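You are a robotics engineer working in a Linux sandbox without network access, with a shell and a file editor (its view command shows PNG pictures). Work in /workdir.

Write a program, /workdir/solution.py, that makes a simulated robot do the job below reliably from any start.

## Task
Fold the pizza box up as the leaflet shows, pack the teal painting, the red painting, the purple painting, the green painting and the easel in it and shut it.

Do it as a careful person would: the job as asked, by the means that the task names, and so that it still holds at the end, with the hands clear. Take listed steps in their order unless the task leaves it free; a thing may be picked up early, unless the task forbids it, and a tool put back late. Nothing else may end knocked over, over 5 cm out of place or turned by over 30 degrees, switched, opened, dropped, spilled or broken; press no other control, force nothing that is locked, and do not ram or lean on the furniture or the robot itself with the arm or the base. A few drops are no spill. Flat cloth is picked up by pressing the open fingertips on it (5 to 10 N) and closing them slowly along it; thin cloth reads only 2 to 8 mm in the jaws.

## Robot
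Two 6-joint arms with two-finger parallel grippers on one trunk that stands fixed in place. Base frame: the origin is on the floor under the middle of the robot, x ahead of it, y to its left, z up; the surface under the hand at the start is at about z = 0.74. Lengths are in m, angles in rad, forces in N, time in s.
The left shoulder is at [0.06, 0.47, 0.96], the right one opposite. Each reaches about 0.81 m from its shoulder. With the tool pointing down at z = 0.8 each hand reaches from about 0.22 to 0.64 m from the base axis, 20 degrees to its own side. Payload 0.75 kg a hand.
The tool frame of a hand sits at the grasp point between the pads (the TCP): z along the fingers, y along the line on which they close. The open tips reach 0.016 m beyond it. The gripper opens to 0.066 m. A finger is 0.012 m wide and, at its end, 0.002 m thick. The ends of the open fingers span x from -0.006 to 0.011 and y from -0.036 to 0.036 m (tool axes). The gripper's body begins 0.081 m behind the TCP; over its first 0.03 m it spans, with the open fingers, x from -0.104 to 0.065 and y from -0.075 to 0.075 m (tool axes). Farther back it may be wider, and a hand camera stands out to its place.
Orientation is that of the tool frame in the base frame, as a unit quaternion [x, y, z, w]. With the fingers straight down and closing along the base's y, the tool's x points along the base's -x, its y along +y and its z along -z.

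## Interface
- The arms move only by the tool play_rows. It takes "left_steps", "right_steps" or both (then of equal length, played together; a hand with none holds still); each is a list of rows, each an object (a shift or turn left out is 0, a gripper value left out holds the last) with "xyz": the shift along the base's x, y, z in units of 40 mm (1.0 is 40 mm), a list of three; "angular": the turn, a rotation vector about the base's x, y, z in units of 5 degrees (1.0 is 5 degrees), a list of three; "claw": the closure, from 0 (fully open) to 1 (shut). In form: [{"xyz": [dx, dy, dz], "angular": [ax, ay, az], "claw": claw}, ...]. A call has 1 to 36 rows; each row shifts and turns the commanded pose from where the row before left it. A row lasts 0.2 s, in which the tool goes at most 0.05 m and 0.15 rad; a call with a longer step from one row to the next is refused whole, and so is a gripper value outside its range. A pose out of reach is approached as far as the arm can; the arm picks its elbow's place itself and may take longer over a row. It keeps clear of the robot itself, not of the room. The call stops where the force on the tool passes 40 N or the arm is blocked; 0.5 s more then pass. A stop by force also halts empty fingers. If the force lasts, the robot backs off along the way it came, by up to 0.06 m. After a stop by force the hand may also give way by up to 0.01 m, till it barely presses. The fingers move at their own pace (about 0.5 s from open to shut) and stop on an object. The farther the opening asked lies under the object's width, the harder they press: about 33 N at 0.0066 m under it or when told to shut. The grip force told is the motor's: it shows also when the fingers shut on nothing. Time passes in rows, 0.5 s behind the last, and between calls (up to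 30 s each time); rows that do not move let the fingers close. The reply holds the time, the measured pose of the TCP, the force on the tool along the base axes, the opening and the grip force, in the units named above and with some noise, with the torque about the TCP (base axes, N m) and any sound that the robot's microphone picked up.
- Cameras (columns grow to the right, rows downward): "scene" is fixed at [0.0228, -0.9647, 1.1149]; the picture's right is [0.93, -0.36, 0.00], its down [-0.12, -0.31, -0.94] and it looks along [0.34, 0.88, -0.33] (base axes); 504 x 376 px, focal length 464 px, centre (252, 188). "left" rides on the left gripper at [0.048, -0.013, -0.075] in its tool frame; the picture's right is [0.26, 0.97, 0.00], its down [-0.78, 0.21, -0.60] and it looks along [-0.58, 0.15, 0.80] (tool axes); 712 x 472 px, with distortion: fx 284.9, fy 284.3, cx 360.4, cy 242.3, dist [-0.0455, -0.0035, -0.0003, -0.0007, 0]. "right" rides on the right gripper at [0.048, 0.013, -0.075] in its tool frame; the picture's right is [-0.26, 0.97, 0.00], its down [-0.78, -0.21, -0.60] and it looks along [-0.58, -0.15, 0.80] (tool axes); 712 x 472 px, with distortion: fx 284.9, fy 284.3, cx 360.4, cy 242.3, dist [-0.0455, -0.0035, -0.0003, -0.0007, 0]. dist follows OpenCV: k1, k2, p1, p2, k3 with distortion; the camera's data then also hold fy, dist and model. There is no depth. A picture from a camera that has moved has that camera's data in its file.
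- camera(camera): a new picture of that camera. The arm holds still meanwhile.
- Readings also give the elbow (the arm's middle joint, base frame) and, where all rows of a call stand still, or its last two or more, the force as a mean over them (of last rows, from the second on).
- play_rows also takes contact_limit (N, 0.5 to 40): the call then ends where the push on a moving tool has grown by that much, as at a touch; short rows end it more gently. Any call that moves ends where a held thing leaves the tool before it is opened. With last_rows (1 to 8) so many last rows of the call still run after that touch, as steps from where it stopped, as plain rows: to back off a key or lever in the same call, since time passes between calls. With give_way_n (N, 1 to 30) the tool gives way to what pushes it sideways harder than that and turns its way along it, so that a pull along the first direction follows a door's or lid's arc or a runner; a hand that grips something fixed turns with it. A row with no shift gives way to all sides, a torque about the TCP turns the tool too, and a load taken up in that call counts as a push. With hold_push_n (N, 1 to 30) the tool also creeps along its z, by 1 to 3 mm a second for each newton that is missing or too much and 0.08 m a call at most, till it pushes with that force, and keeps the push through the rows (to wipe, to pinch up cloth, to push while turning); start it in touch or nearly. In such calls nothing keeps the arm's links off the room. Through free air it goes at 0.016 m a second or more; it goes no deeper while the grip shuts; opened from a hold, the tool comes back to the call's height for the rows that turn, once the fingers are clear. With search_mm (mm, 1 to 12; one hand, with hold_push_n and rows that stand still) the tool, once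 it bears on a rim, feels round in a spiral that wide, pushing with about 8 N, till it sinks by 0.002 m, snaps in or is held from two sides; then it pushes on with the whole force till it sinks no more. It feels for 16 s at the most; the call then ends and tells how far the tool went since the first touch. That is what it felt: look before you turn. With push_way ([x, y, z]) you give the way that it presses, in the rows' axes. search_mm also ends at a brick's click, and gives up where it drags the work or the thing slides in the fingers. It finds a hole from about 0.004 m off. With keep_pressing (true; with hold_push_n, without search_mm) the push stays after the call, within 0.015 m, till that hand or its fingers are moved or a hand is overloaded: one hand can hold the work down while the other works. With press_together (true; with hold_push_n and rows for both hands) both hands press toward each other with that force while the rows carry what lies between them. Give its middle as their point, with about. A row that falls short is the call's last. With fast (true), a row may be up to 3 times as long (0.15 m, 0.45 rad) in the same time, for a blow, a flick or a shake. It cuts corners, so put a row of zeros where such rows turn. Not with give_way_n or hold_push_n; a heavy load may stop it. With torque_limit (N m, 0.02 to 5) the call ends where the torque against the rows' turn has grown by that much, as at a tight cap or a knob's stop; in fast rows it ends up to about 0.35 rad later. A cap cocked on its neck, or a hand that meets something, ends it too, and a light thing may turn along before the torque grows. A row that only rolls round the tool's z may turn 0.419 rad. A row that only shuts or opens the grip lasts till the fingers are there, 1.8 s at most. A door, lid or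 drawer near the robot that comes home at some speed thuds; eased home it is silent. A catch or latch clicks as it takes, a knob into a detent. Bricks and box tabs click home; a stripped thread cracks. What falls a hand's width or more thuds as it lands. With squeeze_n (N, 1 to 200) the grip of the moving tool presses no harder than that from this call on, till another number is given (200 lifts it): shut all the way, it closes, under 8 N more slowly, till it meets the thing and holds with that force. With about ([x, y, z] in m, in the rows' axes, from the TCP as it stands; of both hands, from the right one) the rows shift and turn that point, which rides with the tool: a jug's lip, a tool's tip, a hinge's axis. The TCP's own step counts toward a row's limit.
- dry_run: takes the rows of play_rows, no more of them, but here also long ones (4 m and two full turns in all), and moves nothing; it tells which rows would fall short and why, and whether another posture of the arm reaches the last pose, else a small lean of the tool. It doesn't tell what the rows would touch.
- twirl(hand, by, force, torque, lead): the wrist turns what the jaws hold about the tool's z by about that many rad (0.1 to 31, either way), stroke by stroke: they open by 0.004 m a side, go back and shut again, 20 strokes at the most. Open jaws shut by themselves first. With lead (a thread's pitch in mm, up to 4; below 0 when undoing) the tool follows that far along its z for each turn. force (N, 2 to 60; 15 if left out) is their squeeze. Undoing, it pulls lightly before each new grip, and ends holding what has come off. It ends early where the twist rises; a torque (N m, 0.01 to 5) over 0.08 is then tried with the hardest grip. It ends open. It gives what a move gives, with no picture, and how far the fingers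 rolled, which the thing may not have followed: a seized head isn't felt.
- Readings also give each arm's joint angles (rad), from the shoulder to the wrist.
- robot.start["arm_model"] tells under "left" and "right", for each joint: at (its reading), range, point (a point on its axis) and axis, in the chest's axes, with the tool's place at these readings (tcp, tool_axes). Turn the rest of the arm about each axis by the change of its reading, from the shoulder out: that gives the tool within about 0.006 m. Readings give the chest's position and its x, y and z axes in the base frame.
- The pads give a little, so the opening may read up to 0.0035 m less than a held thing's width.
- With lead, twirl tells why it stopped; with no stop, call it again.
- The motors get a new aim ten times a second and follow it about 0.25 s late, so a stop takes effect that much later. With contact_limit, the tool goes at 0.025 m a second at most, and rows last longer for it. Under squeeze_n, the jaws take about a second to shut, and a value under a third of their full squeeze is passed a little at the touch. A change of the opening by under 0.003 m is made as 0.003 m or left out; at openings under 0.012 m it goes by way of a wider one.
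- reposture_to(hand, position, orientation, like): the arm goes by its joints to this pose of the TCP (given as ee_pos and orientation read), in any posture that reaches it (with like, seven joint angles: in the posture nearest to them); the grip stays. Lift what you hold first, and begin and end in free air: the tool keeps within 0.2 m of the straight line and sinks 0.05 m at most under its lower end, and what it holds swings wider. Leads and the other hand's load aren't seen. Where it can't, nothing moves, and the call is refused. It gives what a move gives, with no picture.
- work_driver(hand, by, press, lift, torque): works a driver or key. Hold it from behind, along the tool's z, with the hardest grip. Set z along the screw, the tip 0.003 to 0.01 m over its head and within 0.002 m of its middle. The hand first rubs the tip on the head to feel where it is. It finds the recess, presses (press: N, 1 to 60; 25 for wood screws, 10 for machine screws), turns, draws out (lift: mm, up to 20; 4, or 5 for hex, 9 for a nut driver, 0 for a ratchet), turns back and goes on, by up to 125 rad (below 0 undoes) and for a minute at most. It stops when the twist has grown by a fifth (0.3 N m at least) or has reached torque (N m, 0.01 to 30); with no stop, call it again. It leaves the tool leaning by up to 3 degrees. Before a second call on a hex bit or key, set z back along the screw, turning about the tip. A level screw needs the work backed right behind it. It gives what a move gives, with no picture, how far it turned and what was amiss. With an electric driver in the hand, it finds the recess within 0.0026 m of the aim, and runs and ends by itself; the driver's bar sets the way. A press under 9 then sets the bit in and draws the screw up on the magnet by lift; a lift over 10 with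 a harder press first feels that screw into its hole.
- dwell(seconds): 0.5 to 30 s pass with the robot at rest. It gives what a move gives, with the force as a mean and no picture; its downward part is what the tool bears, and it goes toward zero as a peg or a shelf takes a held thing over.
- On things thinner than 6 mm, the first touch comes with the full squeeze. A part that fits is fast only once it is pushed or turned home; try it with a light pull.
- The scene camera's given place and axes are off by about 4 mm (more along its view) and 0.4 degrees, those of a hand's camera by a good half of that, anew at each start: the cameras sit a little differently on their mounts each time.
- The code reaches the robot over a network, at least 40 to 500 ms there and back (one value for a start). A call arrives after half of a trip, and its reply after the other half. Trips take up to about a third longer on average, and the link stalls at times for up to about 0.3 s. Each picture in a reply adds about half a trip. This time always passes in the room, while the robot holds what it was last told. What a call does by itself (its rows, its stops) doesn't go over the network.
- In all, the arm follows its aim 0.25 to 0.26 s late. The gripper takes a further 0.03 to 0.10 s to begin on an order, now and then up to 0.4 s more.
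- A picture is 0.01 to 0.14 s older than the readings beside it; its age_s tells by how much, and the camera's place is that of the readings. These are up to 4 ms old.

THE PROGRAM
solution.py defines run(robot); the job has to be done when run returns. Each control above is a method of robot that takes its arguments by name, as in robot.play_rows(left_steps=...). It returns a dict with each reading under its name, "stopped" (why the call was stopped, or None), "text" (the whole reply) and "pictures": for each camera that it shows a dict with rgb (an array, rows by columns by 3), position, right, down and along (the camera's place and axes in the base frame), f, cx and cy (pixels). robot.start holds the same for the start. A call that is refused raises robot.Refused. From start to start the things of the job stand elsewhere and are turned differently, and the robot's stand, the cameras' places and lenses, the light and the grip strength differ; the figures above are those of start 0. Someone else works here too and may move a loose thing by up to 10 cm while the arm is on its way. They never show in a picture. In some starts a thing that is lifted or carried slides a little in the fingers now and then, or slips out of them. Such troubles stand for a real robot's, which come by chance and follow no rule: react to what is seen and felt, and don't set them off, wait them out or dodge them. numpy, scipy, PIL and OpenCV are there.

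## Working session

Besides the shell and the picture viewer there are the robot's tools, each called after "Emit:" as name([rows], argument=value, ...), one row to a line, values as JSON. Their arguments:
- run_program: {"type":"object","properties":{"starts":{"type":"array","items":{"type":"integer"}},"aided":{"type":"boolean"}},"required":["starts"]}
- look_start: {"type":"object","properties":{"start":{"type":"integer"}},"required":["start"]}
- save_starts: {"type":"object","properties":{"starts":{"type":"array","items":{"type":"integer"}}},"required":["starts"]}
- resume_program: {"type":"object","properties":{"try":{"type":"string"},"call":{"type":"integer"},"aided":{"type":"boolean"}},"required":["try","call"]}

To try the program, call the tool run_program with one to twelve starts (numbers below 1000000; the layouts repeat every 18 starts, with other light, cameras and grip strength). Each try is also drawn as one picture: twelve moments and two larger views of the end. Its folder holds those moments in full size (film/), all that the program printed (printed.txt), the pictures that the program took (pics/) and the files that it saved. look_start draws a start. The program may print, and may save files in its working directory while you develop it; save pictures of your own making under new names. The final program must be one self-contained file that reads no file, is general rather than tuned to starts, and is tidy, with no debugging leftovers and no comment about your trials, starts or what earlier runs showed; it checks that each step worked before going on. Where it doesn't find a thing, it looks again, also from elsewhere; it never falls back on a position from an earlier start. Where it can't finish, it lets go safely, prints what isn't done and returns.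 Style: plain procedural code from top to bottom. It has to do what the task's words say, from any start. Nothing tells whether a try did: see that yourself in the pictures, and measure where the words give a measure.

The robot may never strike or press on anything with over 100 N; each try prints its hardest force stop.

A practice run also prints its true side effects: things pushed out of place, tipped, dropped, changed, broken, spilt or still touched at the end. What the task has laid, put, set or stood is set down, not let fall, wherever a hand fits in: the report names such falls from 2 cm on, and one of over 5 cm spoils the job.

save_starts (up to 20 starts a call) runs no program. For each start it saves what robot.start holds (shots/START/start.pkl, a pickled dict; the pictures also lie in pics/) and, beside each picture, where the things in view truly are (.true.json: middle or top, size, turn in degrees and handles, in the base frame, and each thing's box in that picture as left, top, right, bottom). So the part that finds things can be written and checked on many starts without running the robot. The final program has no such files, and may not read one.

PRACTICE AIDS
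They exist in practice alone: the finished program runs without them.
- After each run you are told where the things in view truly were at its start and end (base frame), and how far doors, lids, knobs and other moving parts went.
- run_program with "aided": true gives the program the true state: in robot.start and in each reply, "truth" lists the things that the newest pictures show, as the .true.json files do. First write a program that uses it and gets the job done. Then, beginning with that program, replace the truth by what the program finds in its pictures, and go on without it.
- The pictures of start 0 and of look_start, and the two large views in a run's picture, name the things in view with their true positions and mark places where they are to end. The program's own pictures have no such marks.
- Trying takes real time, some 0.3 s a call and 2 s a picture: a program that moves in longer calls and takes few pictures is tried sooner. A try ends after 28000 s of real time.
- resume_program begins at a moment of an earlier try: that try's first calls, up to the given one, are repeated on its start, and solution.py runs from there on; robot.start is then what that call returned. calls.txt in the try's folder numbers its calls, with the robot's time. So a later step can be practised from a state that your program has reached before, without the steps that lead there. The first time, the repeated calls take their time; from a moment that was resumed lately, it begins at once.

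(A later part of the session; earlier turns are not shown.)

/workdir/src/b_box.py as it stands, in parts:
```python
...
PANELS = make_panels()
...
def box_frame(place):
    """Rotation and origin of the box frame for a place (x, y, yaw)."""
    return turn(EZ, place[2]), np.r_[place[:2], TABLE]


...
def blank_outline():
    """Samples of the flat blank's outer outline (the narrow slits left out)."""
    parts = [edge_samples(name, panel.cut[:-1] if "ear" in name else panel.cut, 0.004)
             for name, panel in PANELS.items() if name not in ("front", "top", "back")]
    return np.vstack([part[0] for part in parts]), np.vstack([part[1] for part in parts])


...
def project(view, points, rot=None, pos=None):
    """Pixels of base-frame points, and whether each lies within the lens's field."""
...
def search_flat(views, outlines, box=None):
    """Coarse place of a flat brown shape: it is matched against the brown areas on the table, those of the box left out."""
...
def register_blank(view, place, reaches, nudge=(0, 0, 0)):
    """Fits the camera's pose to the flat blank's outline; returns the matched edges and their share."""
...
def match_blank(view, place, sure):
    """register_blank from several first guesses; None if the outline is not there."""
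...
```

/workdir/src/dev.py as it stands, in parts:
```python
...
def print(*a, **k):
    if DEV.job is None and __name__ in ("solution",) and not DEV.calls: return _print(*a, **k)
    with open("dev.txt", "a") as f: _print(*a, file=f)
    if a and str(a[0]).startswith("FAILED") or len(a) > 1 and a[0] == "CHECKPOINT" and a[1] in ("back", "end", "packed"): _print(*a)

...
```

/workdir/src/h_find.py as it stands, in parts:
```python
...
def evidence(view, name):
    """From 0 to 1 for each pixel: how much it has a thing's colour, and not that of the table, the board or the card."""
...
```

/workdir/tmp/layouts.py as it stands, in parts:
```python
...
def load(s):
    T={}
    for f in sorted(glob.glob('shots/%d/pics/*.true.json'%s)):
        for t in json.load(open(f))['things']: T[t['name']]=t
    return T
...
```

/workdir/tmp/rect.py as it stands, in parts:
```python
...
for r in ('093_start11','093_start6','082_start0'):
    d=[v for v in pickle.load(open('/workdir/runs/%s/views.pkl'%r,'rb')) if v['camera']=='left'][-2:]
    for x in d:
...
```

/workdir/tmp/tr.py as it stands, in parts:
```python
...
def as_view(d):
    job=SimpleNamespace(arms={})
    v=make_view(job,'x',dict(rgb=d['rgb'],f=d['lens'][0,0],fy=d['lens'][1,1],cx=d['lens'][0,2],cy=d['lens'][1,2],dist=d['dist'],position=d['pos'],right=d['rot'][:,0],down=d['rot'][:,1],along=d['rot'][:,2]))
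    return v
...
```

View /workdir/runs/094_start18/film.png

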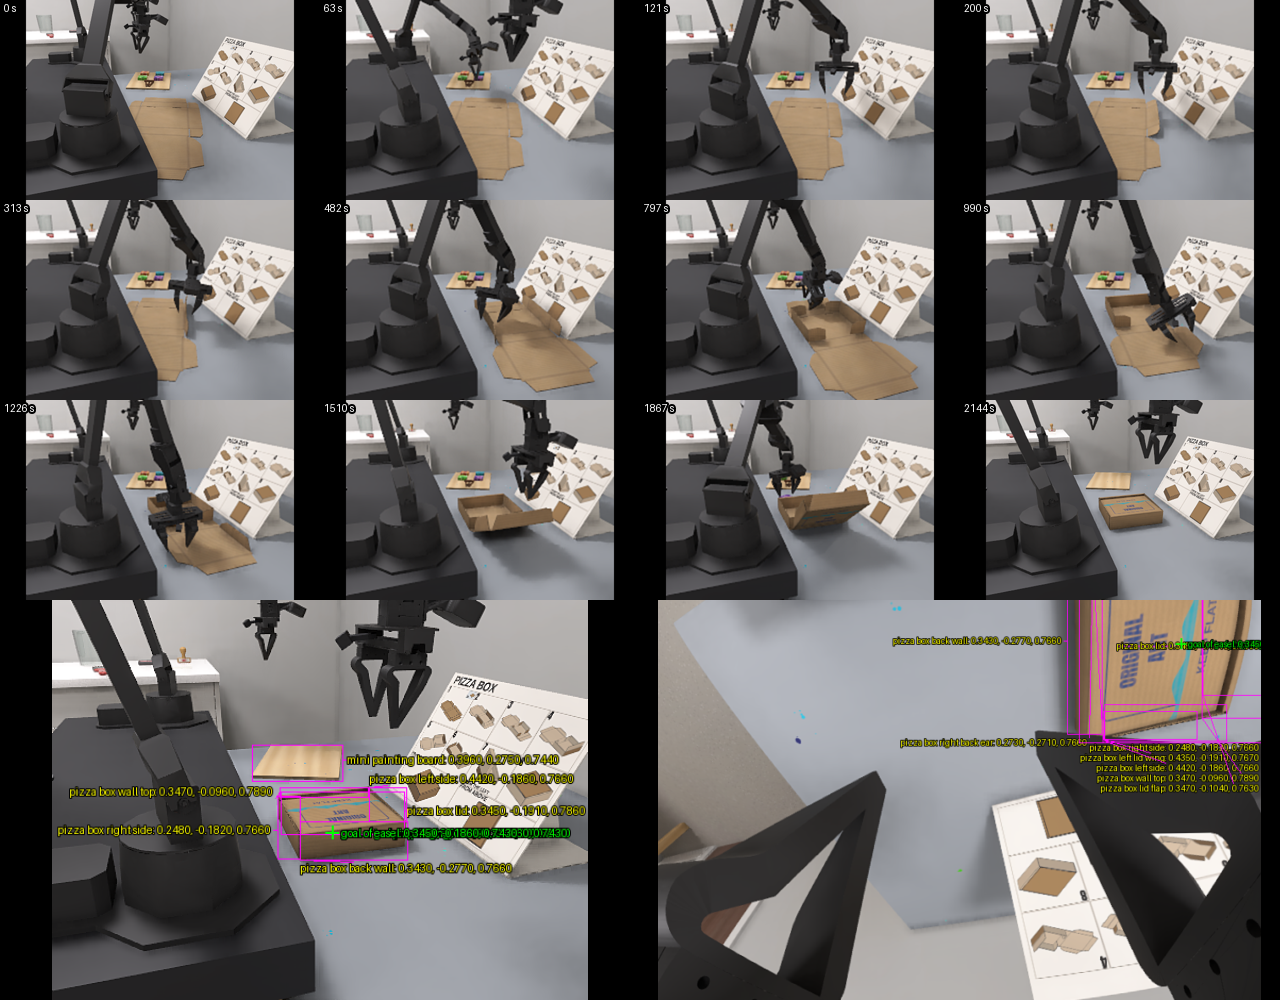

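```bash
cd /workdir/tmp; cat > fb.py <<'EOF'
from tr import *
ds=pickle.load(open('/workdir/runs/094_start32/views.pkl','rb')); vs=[]; ims=[]
for d in ds:
    v=as_view(d); vs.append(v)
    sc,place=search_flat(vs,[p.outline for p in PANELS.values()])
    m=register_blank(v,place,(40,30,20,12,8,5,3)); print(sc,place*[1e3,1e3,57.3],m.count,m.share, match_blank(v,place,False) is not None)
    im=v.rgb[...,::-1].copy(); R,t=box_frame(place)
    for p in project(v,np.c_[blank_outline()[0],0*blank_outline()[0][:,0]]@R.T+t)[0]: cv2.circle(im,tuple(np.clip(p,-9,999).astype(int)),1,(0,0,255),-1)
    for p in m.target: cv2.circle(im,tuple(p.astype(int)),1,(0,255,0),-1)
    ims.append(im)
cv2.imwrite('a.png',np.vstack([np.hstack(ims[:2]),np.hstack(ims[2:])]))
EOF
python3 fb.py; grep -A200 "CHECKPOINT packed" ../runs/094_start34/dev.txt | cut -c1-190
```

```text
0.6169804016928212 [ 338. -536.  162.] 59 0.29207920792079206 False
0.6676275796693472 [ 344. -536.  162.] 48 0.3287671232876712 False
0.7131224464084446 [ 350. -524.  162.] 78 0.33476394849785407 False
0.7795781103123398 [ 344. -530.  159.] 67 0.43506493506493504 False
CHECKPOINT packed call 825 t 2253 352 -182 y1 t0 | be84,84 w99,95,45 L32,12
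827 overview 351 -185 y0 err [ 1.1  0.8 -0. ] n232 s0.87 d0.5 b 29/32 l 16/12 f 44/45
left (-1, 0) 0.31087808075920087
831 anchor [1 84 52.3][1 84 52.3] op0 gf15 F[2 -2 15] 352 -182 y1 t0 | be84,84 w99,95,45 L32,12
push (-1, 0) 0.42383044115715174
838 ready b90 a151 f45 rho22 gap14.5 c [ 86.  143.9] e [100.  123.3] B [-94.9  34.1] FL [9.9 0.1] FR [-1.1  4.3] box [-1.2  0.9] t 0
839 155/48 b90 a156 f56 rho17 gap2.2 c [ 83.9 115. ] e [102.   99.3] B [-94.5  33.7] FL [0.4 3.6] FR [-1.7  1.5] box [-1.5  0.8] t 0
840 158/82 b88 a160 f78 rho17 gap1.5 c [81.5 96.2] e [91.8 74.3] B [-95.4  34.1] FL [11.5  4.9] FR [-4.7 -0.6] box [-0.1  1.6] t 0
841 160/96 b85 a160 f94 rho17 gap1.3 c [75.2 94. ] e [79.  70.1] B [-96.9  34.5] FL [13.3  4.3] FR [-4.6 -1.2] box [3.6 1.7] t 0
842 162/102 b85 a161 f114 rho16 gap0.8 c [70.2 89.2] e [65.7 65. ] B [-96.9  34.5] FL [11.   4.8] FR [-5.5 -0.7] box [6.6 0.6] t 0
843 167/102 b86 a167 f123 rho16 gap-0.2 c [70.6 73.2] e [60.9 50.4] B [-96.6  34.5] FL [4.4 4.8] FR [-6.5 -0.2] box [6.2 0.4] t 0
844 172/101 b87 a173 f124 rho16 gap-0.9 c [72.  57.8] e [60.3 35.5] B [-96.   34.6] FL [4.  4.6] FR [-5.5 -0.5] box [5.4 0. ] t 0
845 173/100 b87 a173 f119 rho17 gap-0.0 c [73.5 52.8] e [63.3 31.8] B [-96.1  34.9] FL [1.9 3.2] FR [-4.6 -0.4] box [4.6 0.6] t 0
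846 held b90 a175 f121 rho16 gap-0.2 c [76.3 50.1] e [64.3 28.5] B [-95.4  34.3] FL [3.6 2.3] FR [-8.  12.9] box [ 3.6 -1. ] t 0
847 let go b88 a182 f85 rho-22 gap11.7 c [92.5 65. ] e [82.3  2.2] B [-100.    31.8] FL [-10.9  -6.3] FR [-2.2 10.9] box [2.6 3.8] t 0
849 pressed b87 a182 f85 rho-5 gap-16.6 c [64.9 47.3] e [82.2  2.2] B [-100.1   31.8] FL [ 8.2 18.9] FR [-3.5 10.4] box [2.6 2.2] t 0
852 off b88 a182 f85 rho-104 gap-13.3 c [ 63.4 146.2] e [82.3  2.5] B [-129.8  111.7] FL [-2.  -5.8] FR [ 1.  -4.7] box [2.6 1.1] t 0
855 overview 355 -182 y-1 err [ 1.5 -0.5 -0.3] n202 s0.85 d0.6 b 86/88 l 85/95 f 75/85
857 overview 355 -182 y-1 err [ 1.2 -0.6 -0.4] n204 s0.84 d0.6 b 86/88 l 84/95 f 75/85
left (1, 0) 0.28962983748104865
864 anchor [-0 83 51.8][-0 83 51.8] op0 gf15 F[5 -5 16] 356 -179 y0 t0 | be89,90 w98,94,85 L88,95
push (-1, 0) 0.4124214146556763
872 ready b87 a180 f87 rho-84 gap-1.5 c [ 75.7 134.8] e [82.5  9.8] B [-96.8  32.8] FL [-12.4  -3.3] FR [-1.  3.] box [-1.4  5.2] t 0
873 155/78 b87 a180 f87 rho-53 gap-3.4 c [ 75.6 102.9] e [82.5  9.8] B [-96.   32.8] FL [-1.9  2.3] FR [ 0.7 -0.2] box [-1.5  4.4] t 0
874 158/82 b87 a180 f87 rho-46 gap-4.5 c [74.9 96.4] e [82.4  9.8] B [-96.1  33.6] FL [-1.5  3.9] FR [-0.2  2.4] box [-1.4  5.9] t 0
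875 160/96 b87 a180 f87 rho-40 gap-8.1 c [71.6 89.6] e [82.4  9.8] B [-96.2  34.1] FL [9.  3.2] FR [-0.6 -0.1] box [-1.4  7.1] t 0
876 162/102 b87 a180 f87 rho-37 gap-11.1 c [68.8 87.4] e [82.4  9.8] B [-96.   34.6] FL [7.2 2.3] FR [-1.  -0.8] box [-1.7  7.7] t 0
877 167/102 b87 a180 f87 rho-22 gap-10.7 c [69.9 71.8] e [82.4  9.8] B [-96.2  34.5] FL [0.6 3.5] FR [-2.3 -0.3] box [-1.7  8.4] t 0
878 172/101 b87 a180 f87 rho-6 gap-8.9 c [72.6 54.9] e [82.4  8.9] B [-96.   34.6] FL [-2.5  2.9] FR [-1.1 -0.9] box [-1.7  8.4] t 0
879 173/100 b88 a182 f85 rho-6 gap-7.6 c [73.9 49.5] e [82.3  3.4] B [-96.1  34.7] FL [-1.9  3.2] FR [-0.2  0.3] box [-1.7  8.7] t 0
880 held b90 a182 f88 rho-6 gap-10.1 c [74.1 48.9] e [82.3  2.2] B [-99.   28.2] FL [0.3 5.8] FR [-2.6  3. ] box [-1.7  8.9] t 0
881 let go b90 a182 f88 rho-20 gap11.4 c [94.9 62.5] e [82.3  2.2] B [-101.2   31.1] FL [-10.4  -6.2] FR [-2.2 11.3] box [-0.7 10.5] t 0
883 pressed b88 a182 f85 rho-6 gap-19.7 c [62.1 47.5] e [82.2  1.9] B [-102.1   31.5] FL [ 5.8 15.7] FR [-4.2 15.7] box [-0.8  4.6] t 0
886 off b88 a182 f85 rho-104 gap-15.5 c [ 61.2 146.6] e [82.3  2.5] B [-130.4  111.5] FL [-1.1 -5. ] FR [ 0.4 -5.4] box [-0.8  4.4] t 0
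889 overview 355 -171 y-1 err [ 1.2 -0.2 -0.3] n198 s0.84 d0.5 b 86/88 l 85/95 f 75/85
891 overview 355 -171 y-1 err [ 1.2 -0.1 -0.2] n161 s0.90 d0.6 b 86/88 l 85/95 f 75/85
left (1, 0) 0.32146024270532647
897 anchor [1 85 52.4][1 85 52.4] op0 gf16 F[-2 0 17] 356 -168 y0 t0 | be89,89 w98,94,85 L88,95
push (-1, 0) 0.40938546841701917
903 ready b87 a179 f87 rho-82 gap-4.5 c [ 72.6 133.2] e [82.5 10.7] B [-96.9  32.9] FL [6.2 1.1] FR [-1.5  3. ] box [-2.   8.4] t 0
904 155/78 b87 a179 f87 rho-53 gap-3.4 c [ 75.3 104.5] e [82.5 10.7] B [-95.9  33. ] FL [-1.7  3.5] FR [-0.2  1.3] box [-2.   7.9] t 0
905 158/82 b87 a179 f87 rho-45 gap-4.3 c [74.9 96.3] e [82.5 10.7] B [-96.2  33.4] FL [-0.8  3.3] FR [-1.3  1.1] box [-2.  9.] t 0
906 160/96 b87 a179 f87 rho-39 gap-7.8 c [71.7 90.3] e [82.5 10.7] B [-95.8  34. ] FL [8.  2.8] FR [-0.8  2. ] box [-1.7 10. ] t 0
907 162/102 b87 a179 f87 rho-36 gap-11.0 c [68.7 87. ] e [82.5 10.7] B [-96.1  34.6] FL [3.8 2.4] FR [-2.1  0.3] box [-1.7 11. ] t 0
908 167/102 b87 a179 f87 rho-22 gap-10.6 c [69.9 72.6] e [82.5 10.7] B [-96.2  34.8] FL [-0.2  2.4] FR [-1.   0.1] box [-1.7 11.5] t 0
909 172/101 b88 a181 f86 rho-6 gap-8.4 c [73.2 52.8] e [82.4  6.5] B [-96.1  34.9] FL [1.7 3.8] FR [-0.9 -0.2] box [-1.7 11.6] t 0
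910 173/100 b88 a182 f85 rho-6 gap-7.3 c [74.3 49.1] e [82.3  2.8] B [-96.  35.] FL [0.9 4.7] FR [-0.9  0.3] box [-1.7 11.7] t 0
911 held b88 a182 f85 rho-6 gap-7.4 c [74.2 49. ] e [82.4  3.1] B [-100.    28.4] FL [1.8 5.4] FR [-2.1 -1.2] box [-1.7 11.7] t 0
912 let go b88 a182 f85 rho-19 gap13.6 c [94.4 63.3] e [82.3  2.5] B [-103.3   30.8] FL [-10.   -5.3] FR [-2.6  8.4] box [-1.6 14.2] t 0
914 pressed b87 a182 f85 rho-6 gap-20.5 c [60.9 47.5] e [82.2  2.2] B [-103.2   30.9] FL [ 8.7 18.2] FR [-2.8  8.5] box [-1.5  6.2] t 0
917 off b88 a182 f85 rho-105 gap-17.0 c [ 59.9 147.2] e [82.3  2.2] B [-126.   111.5] FL [-2.2 -5.9] FR [ 1.8 -5.3] box [-1.1  5.6] t 0
920 overview 355 -158 y-1 err [ 1.1 -0.5 -0.1] n175 s0.91 d0.5 b 86/88 l 92/95 f 75/85
CHECKPOINT end call 922 t 2543 356 -154 y0 t0 | s90,90 fe90,90 be89,89 F89,93,86 w98,94,85 L88,95
real 3151.41787815094 cpu 90.546342716
```

View /workdir/tmp/a.png

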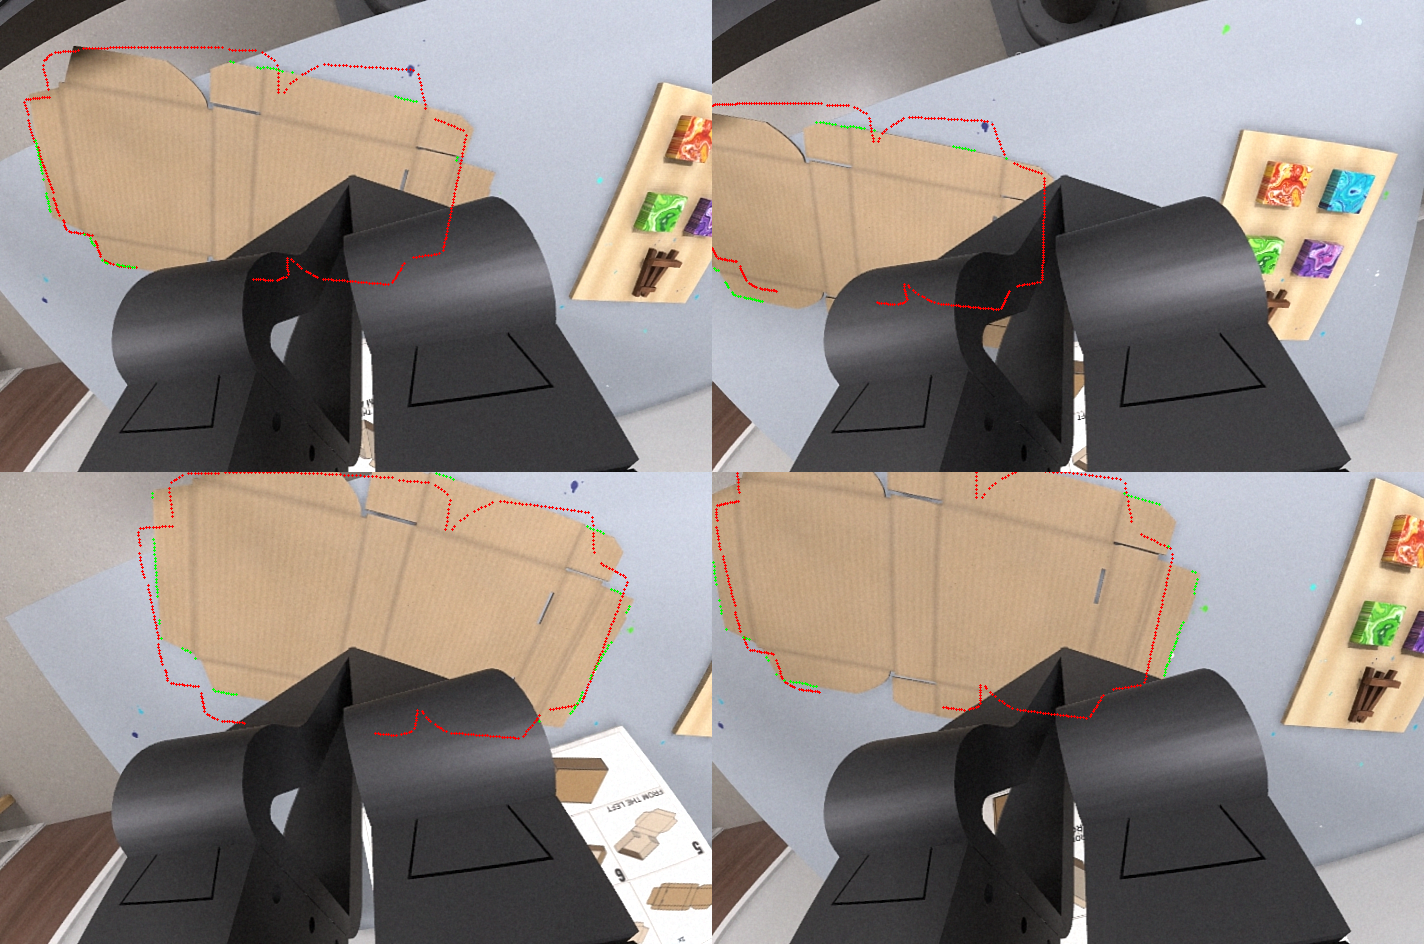

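```bash
cd /workdir; sed -n '/CHECKPOINT back/,/CHECKPOINT packed/p' runs/094_start18/dev.txt | head -42 | cut -c1-150; for s in 24 29 20; do echo "## $s"; grep -B3 -A2 "not seen" runs/094_start$s/dev.txt | cut -c1-150; done
```

```text
CHECKPOINT back call 629 t 1563 342 -186 y0 t0 | s90,90 fe90,90 be85,85 F89,93,86 w98,95,58 L35,7
632 found teal  [469.  355.8 749. ] y67 s0.82 box [117.8 535. ] err [-2.2  0.9  0. ] y-2 tilt 0
632 found red p [384.3 386.6 749. ] y74 s0.75 box [ 33.1 565.8] err [-2.5 -0.2  0. ] y4 tilt 0
632 found purpl [435.3 265.9 749. ] y67 s0.87 box [ 84.2 445.1] err [-3.  -0.5  0. ] y0 tilt 0
632 found green [350.5 298.  749. ] y75 s0.88 box [ -0.7 477.2] err [-3.4  0.7  0. ] y4 tilt 0
632 found easel [360.3 193.  749. ] y160 s0.79 box [  9.2 372.2] err [-3.   0.6  0. ] y1 tilt 0
-- teal painting left (0, 0) [305.   5. 740.] -70.0
634 seen teal  [466.7 354.3 749. ] y70 s0.89 box [115.5 533.5] err [-4.5 -0.6  0. ] y1 tilt 0
636 seen teal  [466.  353.7 749. ] y69 s0.80 box [114.8 532.9] err [-5.2 -1.2  0. ] y0 tilt 0
642 grip left tip [465.8 353.1 753.5] op 49.2 F [0.6 0.3 5.9] t 1586
646 down left tip [303.5   5.4 746.1] op 49.2 F [-0.4  1.9  3.6] t 1597
-- teal painting right (0, 0) [ 408.1 -214.2  743. ] -0.004770972853704302
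652 seen teal  [304.3   2.8 740. ] y-70 s0.93 box [-46.8 182. ] err [-0.5  0.1  0. ] y0 tilt 0
654 seen teal  [304.3   2.8 740. ] y-69 s0.90 box [-46.8 182. ] err [-0.5  0.1  0. ] y1 tilt 0
657 grip right tip [304.6   3.  746. ] op 49.2 F [1.2 1.1 6.3] t 1620
  STOP 658 stopped in row 6 (right hand): the held thing left the tool; the commanded pose is now the
SLIPPED teal painting
670 found teal  [302.7   1.3 740. ] y20 s0.95 box [-48.4 180.5] err [-1.1 -1.3  0. ] y0 tilt 0
-- teal painting right (0, 0) [ 408.1 -214.2  743. ] -0.004770972853704302
673 seen teal  [303.4   2.  740. ] y21 s0.94 box [-47.7 181.2] err [-0.4 -0.6  0. ] y1 tilt 0
not seen teal painting 0.26751488771371834
685 found teal  [236.  17. 740.] y26 s0.95 box [-115.1  196.2] err [-1.6  0.2  0. ] y0 tilt 0
-- teal painting left (180, 24) [305.   5. 740.] -250.00000000000003
687 seen teal  [236.7  14.7 740. ] y27 s0.86 box [-114.4  193.9] err [-0.9 -2.1  0. ] y1 tilt 0
689 seen teal  [236.8  14.7 740. ] y28 s0.79 box [-114.3  193.9] err [-0.8 -2.1  0. ] y2 tilt 0
695 grip left tip [237.6  15.9 743.2] op 49.2 F [ 2.3 -3.1  7.2] t 1693
698 down left tip [306.    4.5 746.3] op 49.2 F [-2.8  3.1  3.4] t 1703
-- teal painting right (0, 0) [ 408.1 -214.2  743. ] -0.004770972853704302
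704 seen teal  [307.2   2.  740. ] y-249 s0.71 box [-43.9 181.2] err [0.4 0.3 0. ] y2 tilt 0
706 seen teal  [307.2   1.3 740. ] y-250 s0.70 box [-43.9 180.5] err [ 0.4 -0.4  0. ] y1 tilt 0
712 grip right tip [307.3   1.2 744.2] op 49.2 F [1.  1.8 6.3] t 1728
716 down right tip [ 407.3 -213.7  748.4] op 49.2 F [-3.  -1.5  6.7] t 1739
721 locate 348 -179 y1 err [-0.4  0.6  0.1] n171 s0.81 d0.5 
723 overview 348 -179 y1 err [-0.4  1.3  0.3] n356 s0.85 d0.5 
724 seen teal  [ 408.9 -213.4  743. ] y-0 s0.93 box [ 60.5 -35.1] err [ 1.3 -0.4  0. ] y1 tilt 0
-- red painting left (0, 0) [305.   5. 740.] -70.0
727 seen red p [382.  385.8 749. ] y70 s0.82 box [ 41.1 564.4] err [-4.8 -1.   0. ] y0 tilt 0
729 seen red p [381.2 385.1 749. ] y69 s0.87 box [ 40.3 563.7] err [-5.6 -1.7  0. ] y-1 tilt 0
734 grip left tip [381.  384.8 754.2] op 49.6 F [3.  0.6 7.5] t 1765
738 down left tip [304.7   6.7 746.4] op 49.6 F [-2.4  6.3  5.8] t 1777
-- red painting right (0, 0) [ 348.4 -214.1  743. ] 0.7212718669169065
744 seen red p [305.7   5.7 740. ] y-67 s0.79 box [-40.  185.3] err [-0.  0.  0.] y3 tilt 0
## 24
661 seen teal  [ 405.5 -214.4  743. ] y1 s0.93 box [ 57.3 -34.5] err [ 0.6 -0.9  0. ] y0 tilt 0
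-- red painting right (0, 0) [ 348.2 -216.1  743. ] 1.174005022933737
663 seen red p [325.9  -2.5 749. ] y19 s0.74 box [-17.9 179. ] err [-0.4 -0.4  0. ] y2 tilt 0
not seen red painting 0.19359074191220124
673 found red p [321.3  75.3 749. ] y17 s0.49 box [-20.9 256.9] err [-2.4 -1.5  0. ] y1 tilt 0
-- red painting right (0, 12) [ 348.2 -216.1  743. ] 1.174005022933737
## 29
681 seen teal  [ 405.6 -220.5  743. ] y-1 s0.93 box [ 55.7 -37.1] err [ 0.8 -1.9  0. ] y-2 tilt 0
-- red painting right (0, 0) [ 349.8 -219.2  743. ] 0.7735292013195518
683 seen red p [376.   10.6 749. ] y29 s0.76 box [ 29.3 194.5] err [-0.3 -0.2  0. ] y-1 tilt 0
not seen red painting 0.1779473064720573
691 found red p [373.7  91.5 749. ] y18 s0.81 box [ 28.1 275.4] err [ 2.1 -1.4  0. ] y-6 tilt 0
-- red painting right (0, 24) [ 349.8 -219.2  743. ] 0.7735292013195518
## 20
844 seen red p [ 349.3 -217.3  743. ] y-4 s0.80 box [  0.5 -35.9] err [ 0.9 -1.3  0. ] y-1 tilt 0
-- purple painting left (180, 12) [305.   5. 740.] -250.00000000000003
847 seen purpl [563.5 123.2 749. ] y83 s0.74 box [217.9 302.6] err [-0.2  0.6  0. ] y0 tilt 0
not seen purple painting 0.29862313147423586
852 found purpl [564.3 122.5 749. ] y84 s0.90 box [218.7 301.9] err [ 0.6 -0.1  0. ] y1 tilt 0
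-- purple painting left (180, 12) [305.   5. 740.] -250.00000000000003
854 seen purpl [562.8 122.5 749. ] y81 s0.49 box [217.2 301.9] err [-0.9 -0.1  0. ] y-2 tilt 0
not seen purple painting 0.3217560494165075
859 found purpl [563.5 122.5 749. ] y84 s0.91 box [217.9 301.9] err [-0.2 -0.1  0. ] y1 tilt 0
-- purple painting left (180, 12) [305.   5. 740.] -250.00000000000003
861 seen purpl [563.5 123.2 749. ] y82 s0.71 box [217.9 302.6] err [-0.2  0.6  0. ] y-1 tilt 0
not seen purple painting 0.3394234446913693
866 found purpl [564.2 122.5 749. ] y84 s0.90 box [218.6 301.9] err [ 0.5 -0.1  0. ] y1 tilt 0
-- purple painting left (180, 12) [305.   5. 740.] -250.00000000000003
868 seen purpl [563.4 123.2 749. ] y82 s0.51 box [217.8 302.6] err [-0.3  0.6  0. ] y-1 tilt 0
not seen purple painting 0.27838346327680025
873 found purpl [564.3 122.5 749. ] y84 s0.90 box [218.7 301.9] err [ 0.6 -0.1  0. ] y1 tilt 0
-- purple painting left (180, 12) [305.   5. 740.] -250.00000000000003
--
886 down left tip [304.8   3.8 745.4] op 49.3 F [-4.4  8.3  3.2] t 2157
-- purple painting right (0, 0) [ 291.8 -217.   743. ] 0.5388488984935541
892 seen purpl [305.    4.2 740. ] y-251 s0.48 box [-41.7 186. ] err [ 0.1 -0.1  0. ] y-1 tilt 0
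not seen purple painting 0.08321144719103607
898 found purpl [363.3  54.2 740. ] y23 s0.97 box [ 17.  235.5] err [ 0.1 -0.7  0. ] y0 tilt 0
-- purple painting right (0, 12) [ 291.8 -217.   743. ] 0.5388488984935541
```

```bash
cd /workdir; for s in 25 34; do echo "## $s"; sed -n '/CHECKPOINT top/,/CHECKPOINT front/p' runs/094_start$s/dev.txt | cut -c1-165 | grep -v "^scoop\| hold \| back "; done
```

```text
## 25
CHECKPOINT top call 338 t 813 376 -242 y4 t0 | s89,86 fe81,83 be84,83 F-0,30,1
340 locate 389 -242 y3 err [ 0.6  1.2 -0.3] n154 s0.94 d1.4 
347 locate 374 -238 y0 err [ 0.1 -0.6  0.1] n66 s0.97 d0.7 f 1/0 t 29/30
352 start [-37 106 50.4][-37 156 7.2] op66 gf0 F[-7 10 3] 361 -236 y0 t0 | s90,86 fe81,83 be84,83 F2,33,2
353 scooped [-33 30 114.3][-33 79 69.5] op66 gf0 F[-8 17 4] 361 -237 y0 t0 | s85,84 fe81,89 be84,83 F84,45,4
355 over [-65 121 65.4][-65 158 32.6] op50 gf0 F[-3 8 4] 361 -237 y0 t0 | s84,84 fe81,84 be84,83 F56,32,2
356 over [-62 79 69.9][-62 116 36.9] op50 gf0 F[-4 12 4] 361 -237 y0 t0 | s83,83 fe81,91 be84,83 F89,36,2
357 over [-60 58 59.8][-61 96 27.2] op50 gf0 F[-5 17 7] 361 -237 y0 t0 | s83,83 fe81,103 be84,83 F92,62,10
358 over [-60 62 57.5][-60 92 30.9] op40 gf5 F[1 -3 9] 361 -237 y0 t0 | s84,84 fe81,103 be84,83 F92,64,12
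359 over [-60 63 51.6][-61 93 25.4] op40 gf4 F[-1 4 10] 361 -237 y0 t0 | s87,87 fe81,101 be84,83 F90,77,12
  STOP 360 stopped in row 3 (left hand): the held thing left the tool; the commanded pose is now the 
  STOP 364 stopped in row 10 (right hand): the held thing left the tool; the commanded pose is now th
365 205 [43 52 28.3][46 94 26.0] op42 gf1 F[12 9 2] 361 -237 y0 t0 | s90,90 fe90,90 be83,83 F90,98,28
367 271 [44 69 14.2][46 96 18.5] op27 gf18 F[-9 -10 16] 358 -240 y0 t0 | s90,90 fe90,90 be83,83 F90,94,64
373 locate 368 -256 y-1 err [ 0.3 -3.2 -0.1] n83 s0.97 d2.7 f 48/52 t 79/58
375 overview 368 -254 y-1 err [ 0.4 -0.2 -0.1] n416 s0.97 d0.6 f 52/52 t 71/58
377 locate 368 -251 y-1 err [ 0.5  2.  -0.3] n143 s0.87 d1.4 
384 locate 374 -237 y-0 err [ 0.6 -0.3 -0.1] n93 s0.96 d1.3 f 51/51 t 78/58
389 start [-40 78 63.4][-40 128 20.1] op66 gf0 F[-7 10 3] 362 -236 y0 t0 | s89,85 fe87,85 be83,83 F59,64,33
390 scooped [-27 41 93.0][-27 90 48.9] op66 gf0 F[-9 22 6] 362 -236 y0 t0 | s89,84 fe90,96 be83,83 F91,56,33
392 over [-66 117 63.6][-66 155 30.6] op50 gf0 F[-5 9 4] 362 -235 y0 t0 | s88,84 fe90,84 be83,83 F52,56,33
393 over [-63 75 69.1][-63 113 35.6] op50 gf0 F[-6 11 4] 362 -235 y0 t0 | s88,83 fe90,84 be83,83 F60,59,33
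394 over [-61 59 57.4][-61 97 24.3] op51 gf1 F[-5 14 6] 362 -235 y0 t0 | s88,83 fe90,90 be83,83 F79,61,33
395 over [-61 65 47.6][-61 94 22.8] op38 gf0 F[3 -2 4] 362 -236 y0 t0 | s88,86 fe90,91 be83,83 F87,67,40
396 over [-61 68 38.0][-62 97 13.2] op39 gf1 F[-2 5 6] 362 -236 y0 t0 | s88,88 fe90,89 be83,83 F87,78,49
400 205 [41 55 25.2][43 95 22.5] op40 gf1 F[12 10 -2] 360 -237 y-1 t0 | s88,88 fe89,89 be83,83 F87,85,50
402 271 [44 84 13.2][44 95 15.0] op11 gf8 F[-3 -3 6] 358 -240 y-3 t0 | s90,90 fe90,90 be83,83 F90,72,108
403 shut [44 85 12.8][44 95 14.5] op10 gf18 F[-7 -7 6] 358 -240 y-3 t0 | s90,90 fe90,90 be83,83 F90,75,105
404 slide 8 [43 85 12.8][44 95 14.5] op11 gf9 F[-2 0 7] 358 -240 y-3 t0 | s90,90 fe90,90 be83,83 F90,77,104
  TXT 405 heard: click, click
405 slide 14 [44 84 9.9][44 95 11.6] op11 gf9 F[-3 -2 14] 358 -240 y-3 t0 | s90,90 fe90,90 be83,83 F90,80,100
410 locate 369 -245 y-3 err [-0.1 -1.1 -0. ] n59 s0.88 d1.0 f 89/90 t 82/80
415 tabs 10 [-1 83 53.3][-1 83 53.3] op0 gf16 F[-3 -2 12] 357 -243 y-3 t0 | s90,90 fe90,90 be83,83 F90,80,99
416 tabs 19 [-1 83 52.3][-1 83 52.3] op0 gf15 F[0 -1 23] 357 -243 y-3 t0 | be83,83
417 tabs 24 [-1 83 52.2][-1 83 52.2] op0 gf15 F[-2 -4 27] 357 -243 y-3 t0 | be83,83
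418 tabs 28 [-0 82 52.2][-0 82 52.2] op0 gf16 F[-1 -3 33] 357 -243 y-3 t0 | s90,90 fe90,90 be83,83 F90,93,86
CHECKPOINT front call 419 t 1032 357 -244 y-3 t0 | s90,90 fe90,90 be83,83 F89,94,86
## 34
CHECKPOINT top call 344 t 965 380 -264 y4 t0 | s91,85 fe83,83 be82,84 F-0,26,1
346 locate 376 -268 y3 err [-0.2  0.5 -0. ] n159 s0.92 d1.3 
353 locate 369 -239 y1 err [-0.7 -0.8 -0.1] n74 s0.93 d0.5 f 0/0 t 26/26
  STOP 358 stopped in row 12 (right hand): the force on the tool passed its limit at 46 N (the readin
358 start [-41 129 45.7][-44 179 3.9] op65 gf0 F[4 -12 -2] 375 -248 y0 t0 | s91,85 fe83,83 be82,84 F1,25,1
359 scooped [-31 102 105.1][-33 152 61.5] op66 gf0 F[-9 16 2] 380 -294 y1 t0 | s90,85 fe83,83 be82,84 F22,44,6
361 over [-71 184 66.7][-71 222 33.6] op50 gf0 F[-3 4 4] 380 -298 y2 t0 | s90,85 fe83,83 be82,84 F9,26,1
362 over [-69 143 70.2][-69 181 36.7] op50 gf0 F[-5 9 3] 380 -299 y2 t0 | s90,85 fe83,83 be82,84 F9,26,1
363 over [-72 129 56.6][-71 167 23.8] op50 gf0 F[-6 12 3] 380 -303 y2 t0 | s90,85 fe83,83 be82,84 F9,26,1
364 over [-74 141 44.6][-73 169 20.7] op37 gf0 F[1 -2 3] 381 -306 y2 t0 | s90,85 fe83,83 be82,84 F10,26,1
365 over [-75 144 33.1][-75 172 9.7] op37 gf0 F[-0 -0 3] 381 -306 y2 t0 | s90,85 fe83,83 be82,84 F10,26,1
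370 locate 375 -251 y1 err [-1.9 59.  -0.2] n53 s0.46 d6.4 f 52/10 t 52/26
372 overview 377 -310 y1 err [-0.1 -0.6 -0. ] n394 s0.78 d0.6 f 10/10 t 24/26
374 locate 377 -308 y1 err [ 0.2  1.3 -0.2] n154 s0.91 d1.4 
381 locate 370 -237 y0 err [-0.5 -0.7 -0.2] n74 s0.90 d0.6 f 10/9 t 23/26
386 start [-38 105 59.8][-38 155 16.7] op66 gf0 F[-5 9 3] 372 -233 y1 t0 | s91,85 fe83,83 be82,84 F10,27,1
387 scooped [-33 31 113.4][-33 80 69.0] op66 gf0 F[-8 16 3] 372 -233 y1 t0 | s88,83 fe83,93 be82,84 F90,38,3
389 over [-63 120 65.7][-64 158 32.8] op50 gf0 F[-5 9 4] 372 -233 y1 t0 | s88,83 fe83,84 be82,84 F61,27,2
390 over [-59 81 68.0][-59 118 35.3] op49 gf0 F[-5 12 4] 372 -233 y1 t0 | s88,82 fe83,94 be82,84 F91,39,3
391 over [-56 62 62.4][-56 99 29.5] op50 gf0 F[-5 16 8] 372 -234 y1 t0 | s87,84 fe83,99 be82,84 F91,61,14
392 over [-56 65 58.4][-56 94 32.1] op40 gf5 F[2 -1 11] 372 -234 y1 t0 | s87,85 fe83,98 be82,84 F91,69,12
393 over [-56 69 46.9][-57 97 21.9] op38 gf2 F[4 -4 8] 372 -234 y1 t0 | s90,90 fe83,90 be82,84 F87,96,12
  STOP 397 stopped in row 10 (right hand): the held thing left the tool; the commanded pose is now th
398 205 [42 53 26.9][45 93 24.5] op40 gf2 F[7 6 -1] 371 -233 y1 t0 | s90,90 fe90,90 be82,84 F88,98,32
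400 271 [44 76 10.8][44 93 13.4] op17 gf16 F[0 -1 7] 368 -235 y-1 t0 | s90,89 fe92,92 be82,84 F91,71,100
401 shut [44 83 10.9][44 93 12.5] op10 gf19 F[-7 -6 7] 367 -236 y-1 t0 | s90,89 fe90,90 be82,84 F90,70,110
402 slide 8 [44 83 10.3][44 93 12.0] op11 gf9 F[2 2 8] 367 -236 y-1 t0 | s90,89 fe90,90 be82,84 F90,75,105
  TXT 403 heard: click, click
403 slide 14 [43 82 7.6][43 93 9.2] op11 gf9 F[-1 0 13] 367 -237 y-1 t0 | s90,89 fe90,90 be82,84 F90,80,100
408 locate 363 -246 y-2 err [ 3.  -1.5 -0.2] n56 s0.77 d0.8 f 90/90 t 82/80
410 overview 363 -246 y-2 err [ 2.9 -1.2 -0.6] n320 s0.80 d0.4 f 89/90 t 82/80
413 tabs 10 [2 82 52.1][2 82 52.1] op0 gf14 F[-0 -0 9] 363 -241 y-1 t0 | s90,89 fe90,90 be82,84 F90,80,99
414 tabs 19 [2 82 50.9][2 82 50.9] op0 gf14 F[0 -1 19] 363 -241 y-1 t0 | be82,84
415 tabs 24 [2 82 50.6][2 82 50.6] op0 gf14 F[-0 1 29] 363 -241 y-1 t0 | be82,84
CHECKPOINT front call 416 t 1187 363 -241 y-1 t0 | be82,84
```

```bash
cd /workdir/tmp; grep -h "STOP 358" ../runs/094_start34/dev.txt; python3 - <<'EOF'
import pickle
for n,name,r,c in pickle.load(open('/workdir/runs/094_start34/log.pkl','rb')):
    if 356<=n<=358: print(n,r['stopped'],r['left_ft_force'],r['right_ft_force'],r['left_ee_pos'],r['right_ee_pos'])
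EOF
cat > fg.py <<'EOF'
from fi import *
tiles=[]
for run,calls,name in (('094_start20',(847,849,854,892),'purple painting'),('094_start24',(673,),'red painting'),('094_start18',(706,),'teal painting')):
    for d in pickle.load(open('/workdir/runs/%s/views.pkl'%run,'rb')):
        if d['call'] in calls:
            v=as_view(d); e=np.repeat((evidence(v,name)*255).astype(np.uint8)[...,None],3,2); e[v.hidden>0]=(90,0,0)
            tiles.append(np.vstack([v.rgb[:300,120:600,::-1],e[:300,120:600]]))
while len(tiles)%3: tiles.append(tiles[0]*0)
cv2.imwrite('a.png',np.vstack([np.hstack(tiles[i:i+3]) for i in range(0,len(tiles),3)]))
EOF
python3 fg.py; grep -h -E "seen " ../runs/094_*/dev.txt | grep -o "s0\.[0-9]" | sort | uniq -c
```

```text
  STOP 358 stopped in row 12 (right hand): the force on the tool passed its limit at 46 N (the readin
356 None [-0.7, -0.1, 0.1] [3.1, 2.9, 18.1] [0.3253, 0.4262, 1.0199] [0.3623, -0.2655, 0.7633]
357 None [-4.5, 6.7, 3.5] [3.1, 2.8, 19.8] [0.3321, -0.0321, 0.848] [0.3621, -0.2657, 0.7633]
358 stopped in row 12 (right hand): the force on the tool passed its limit at 46 N (the readings are from after the stop); the commanded pose is now the measured one [3.7, -12.2, -2.4] [-2.2, -1.2, -0.1] [0.3378, -0.0817, 0.7736] [0.3643, -0.2767, 0.7637]
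      3 s0.3
     11 s0.4
      9 s0.5
     13 s0.6
     42 s0.7
    143 s0.8
    125 s0.9
```

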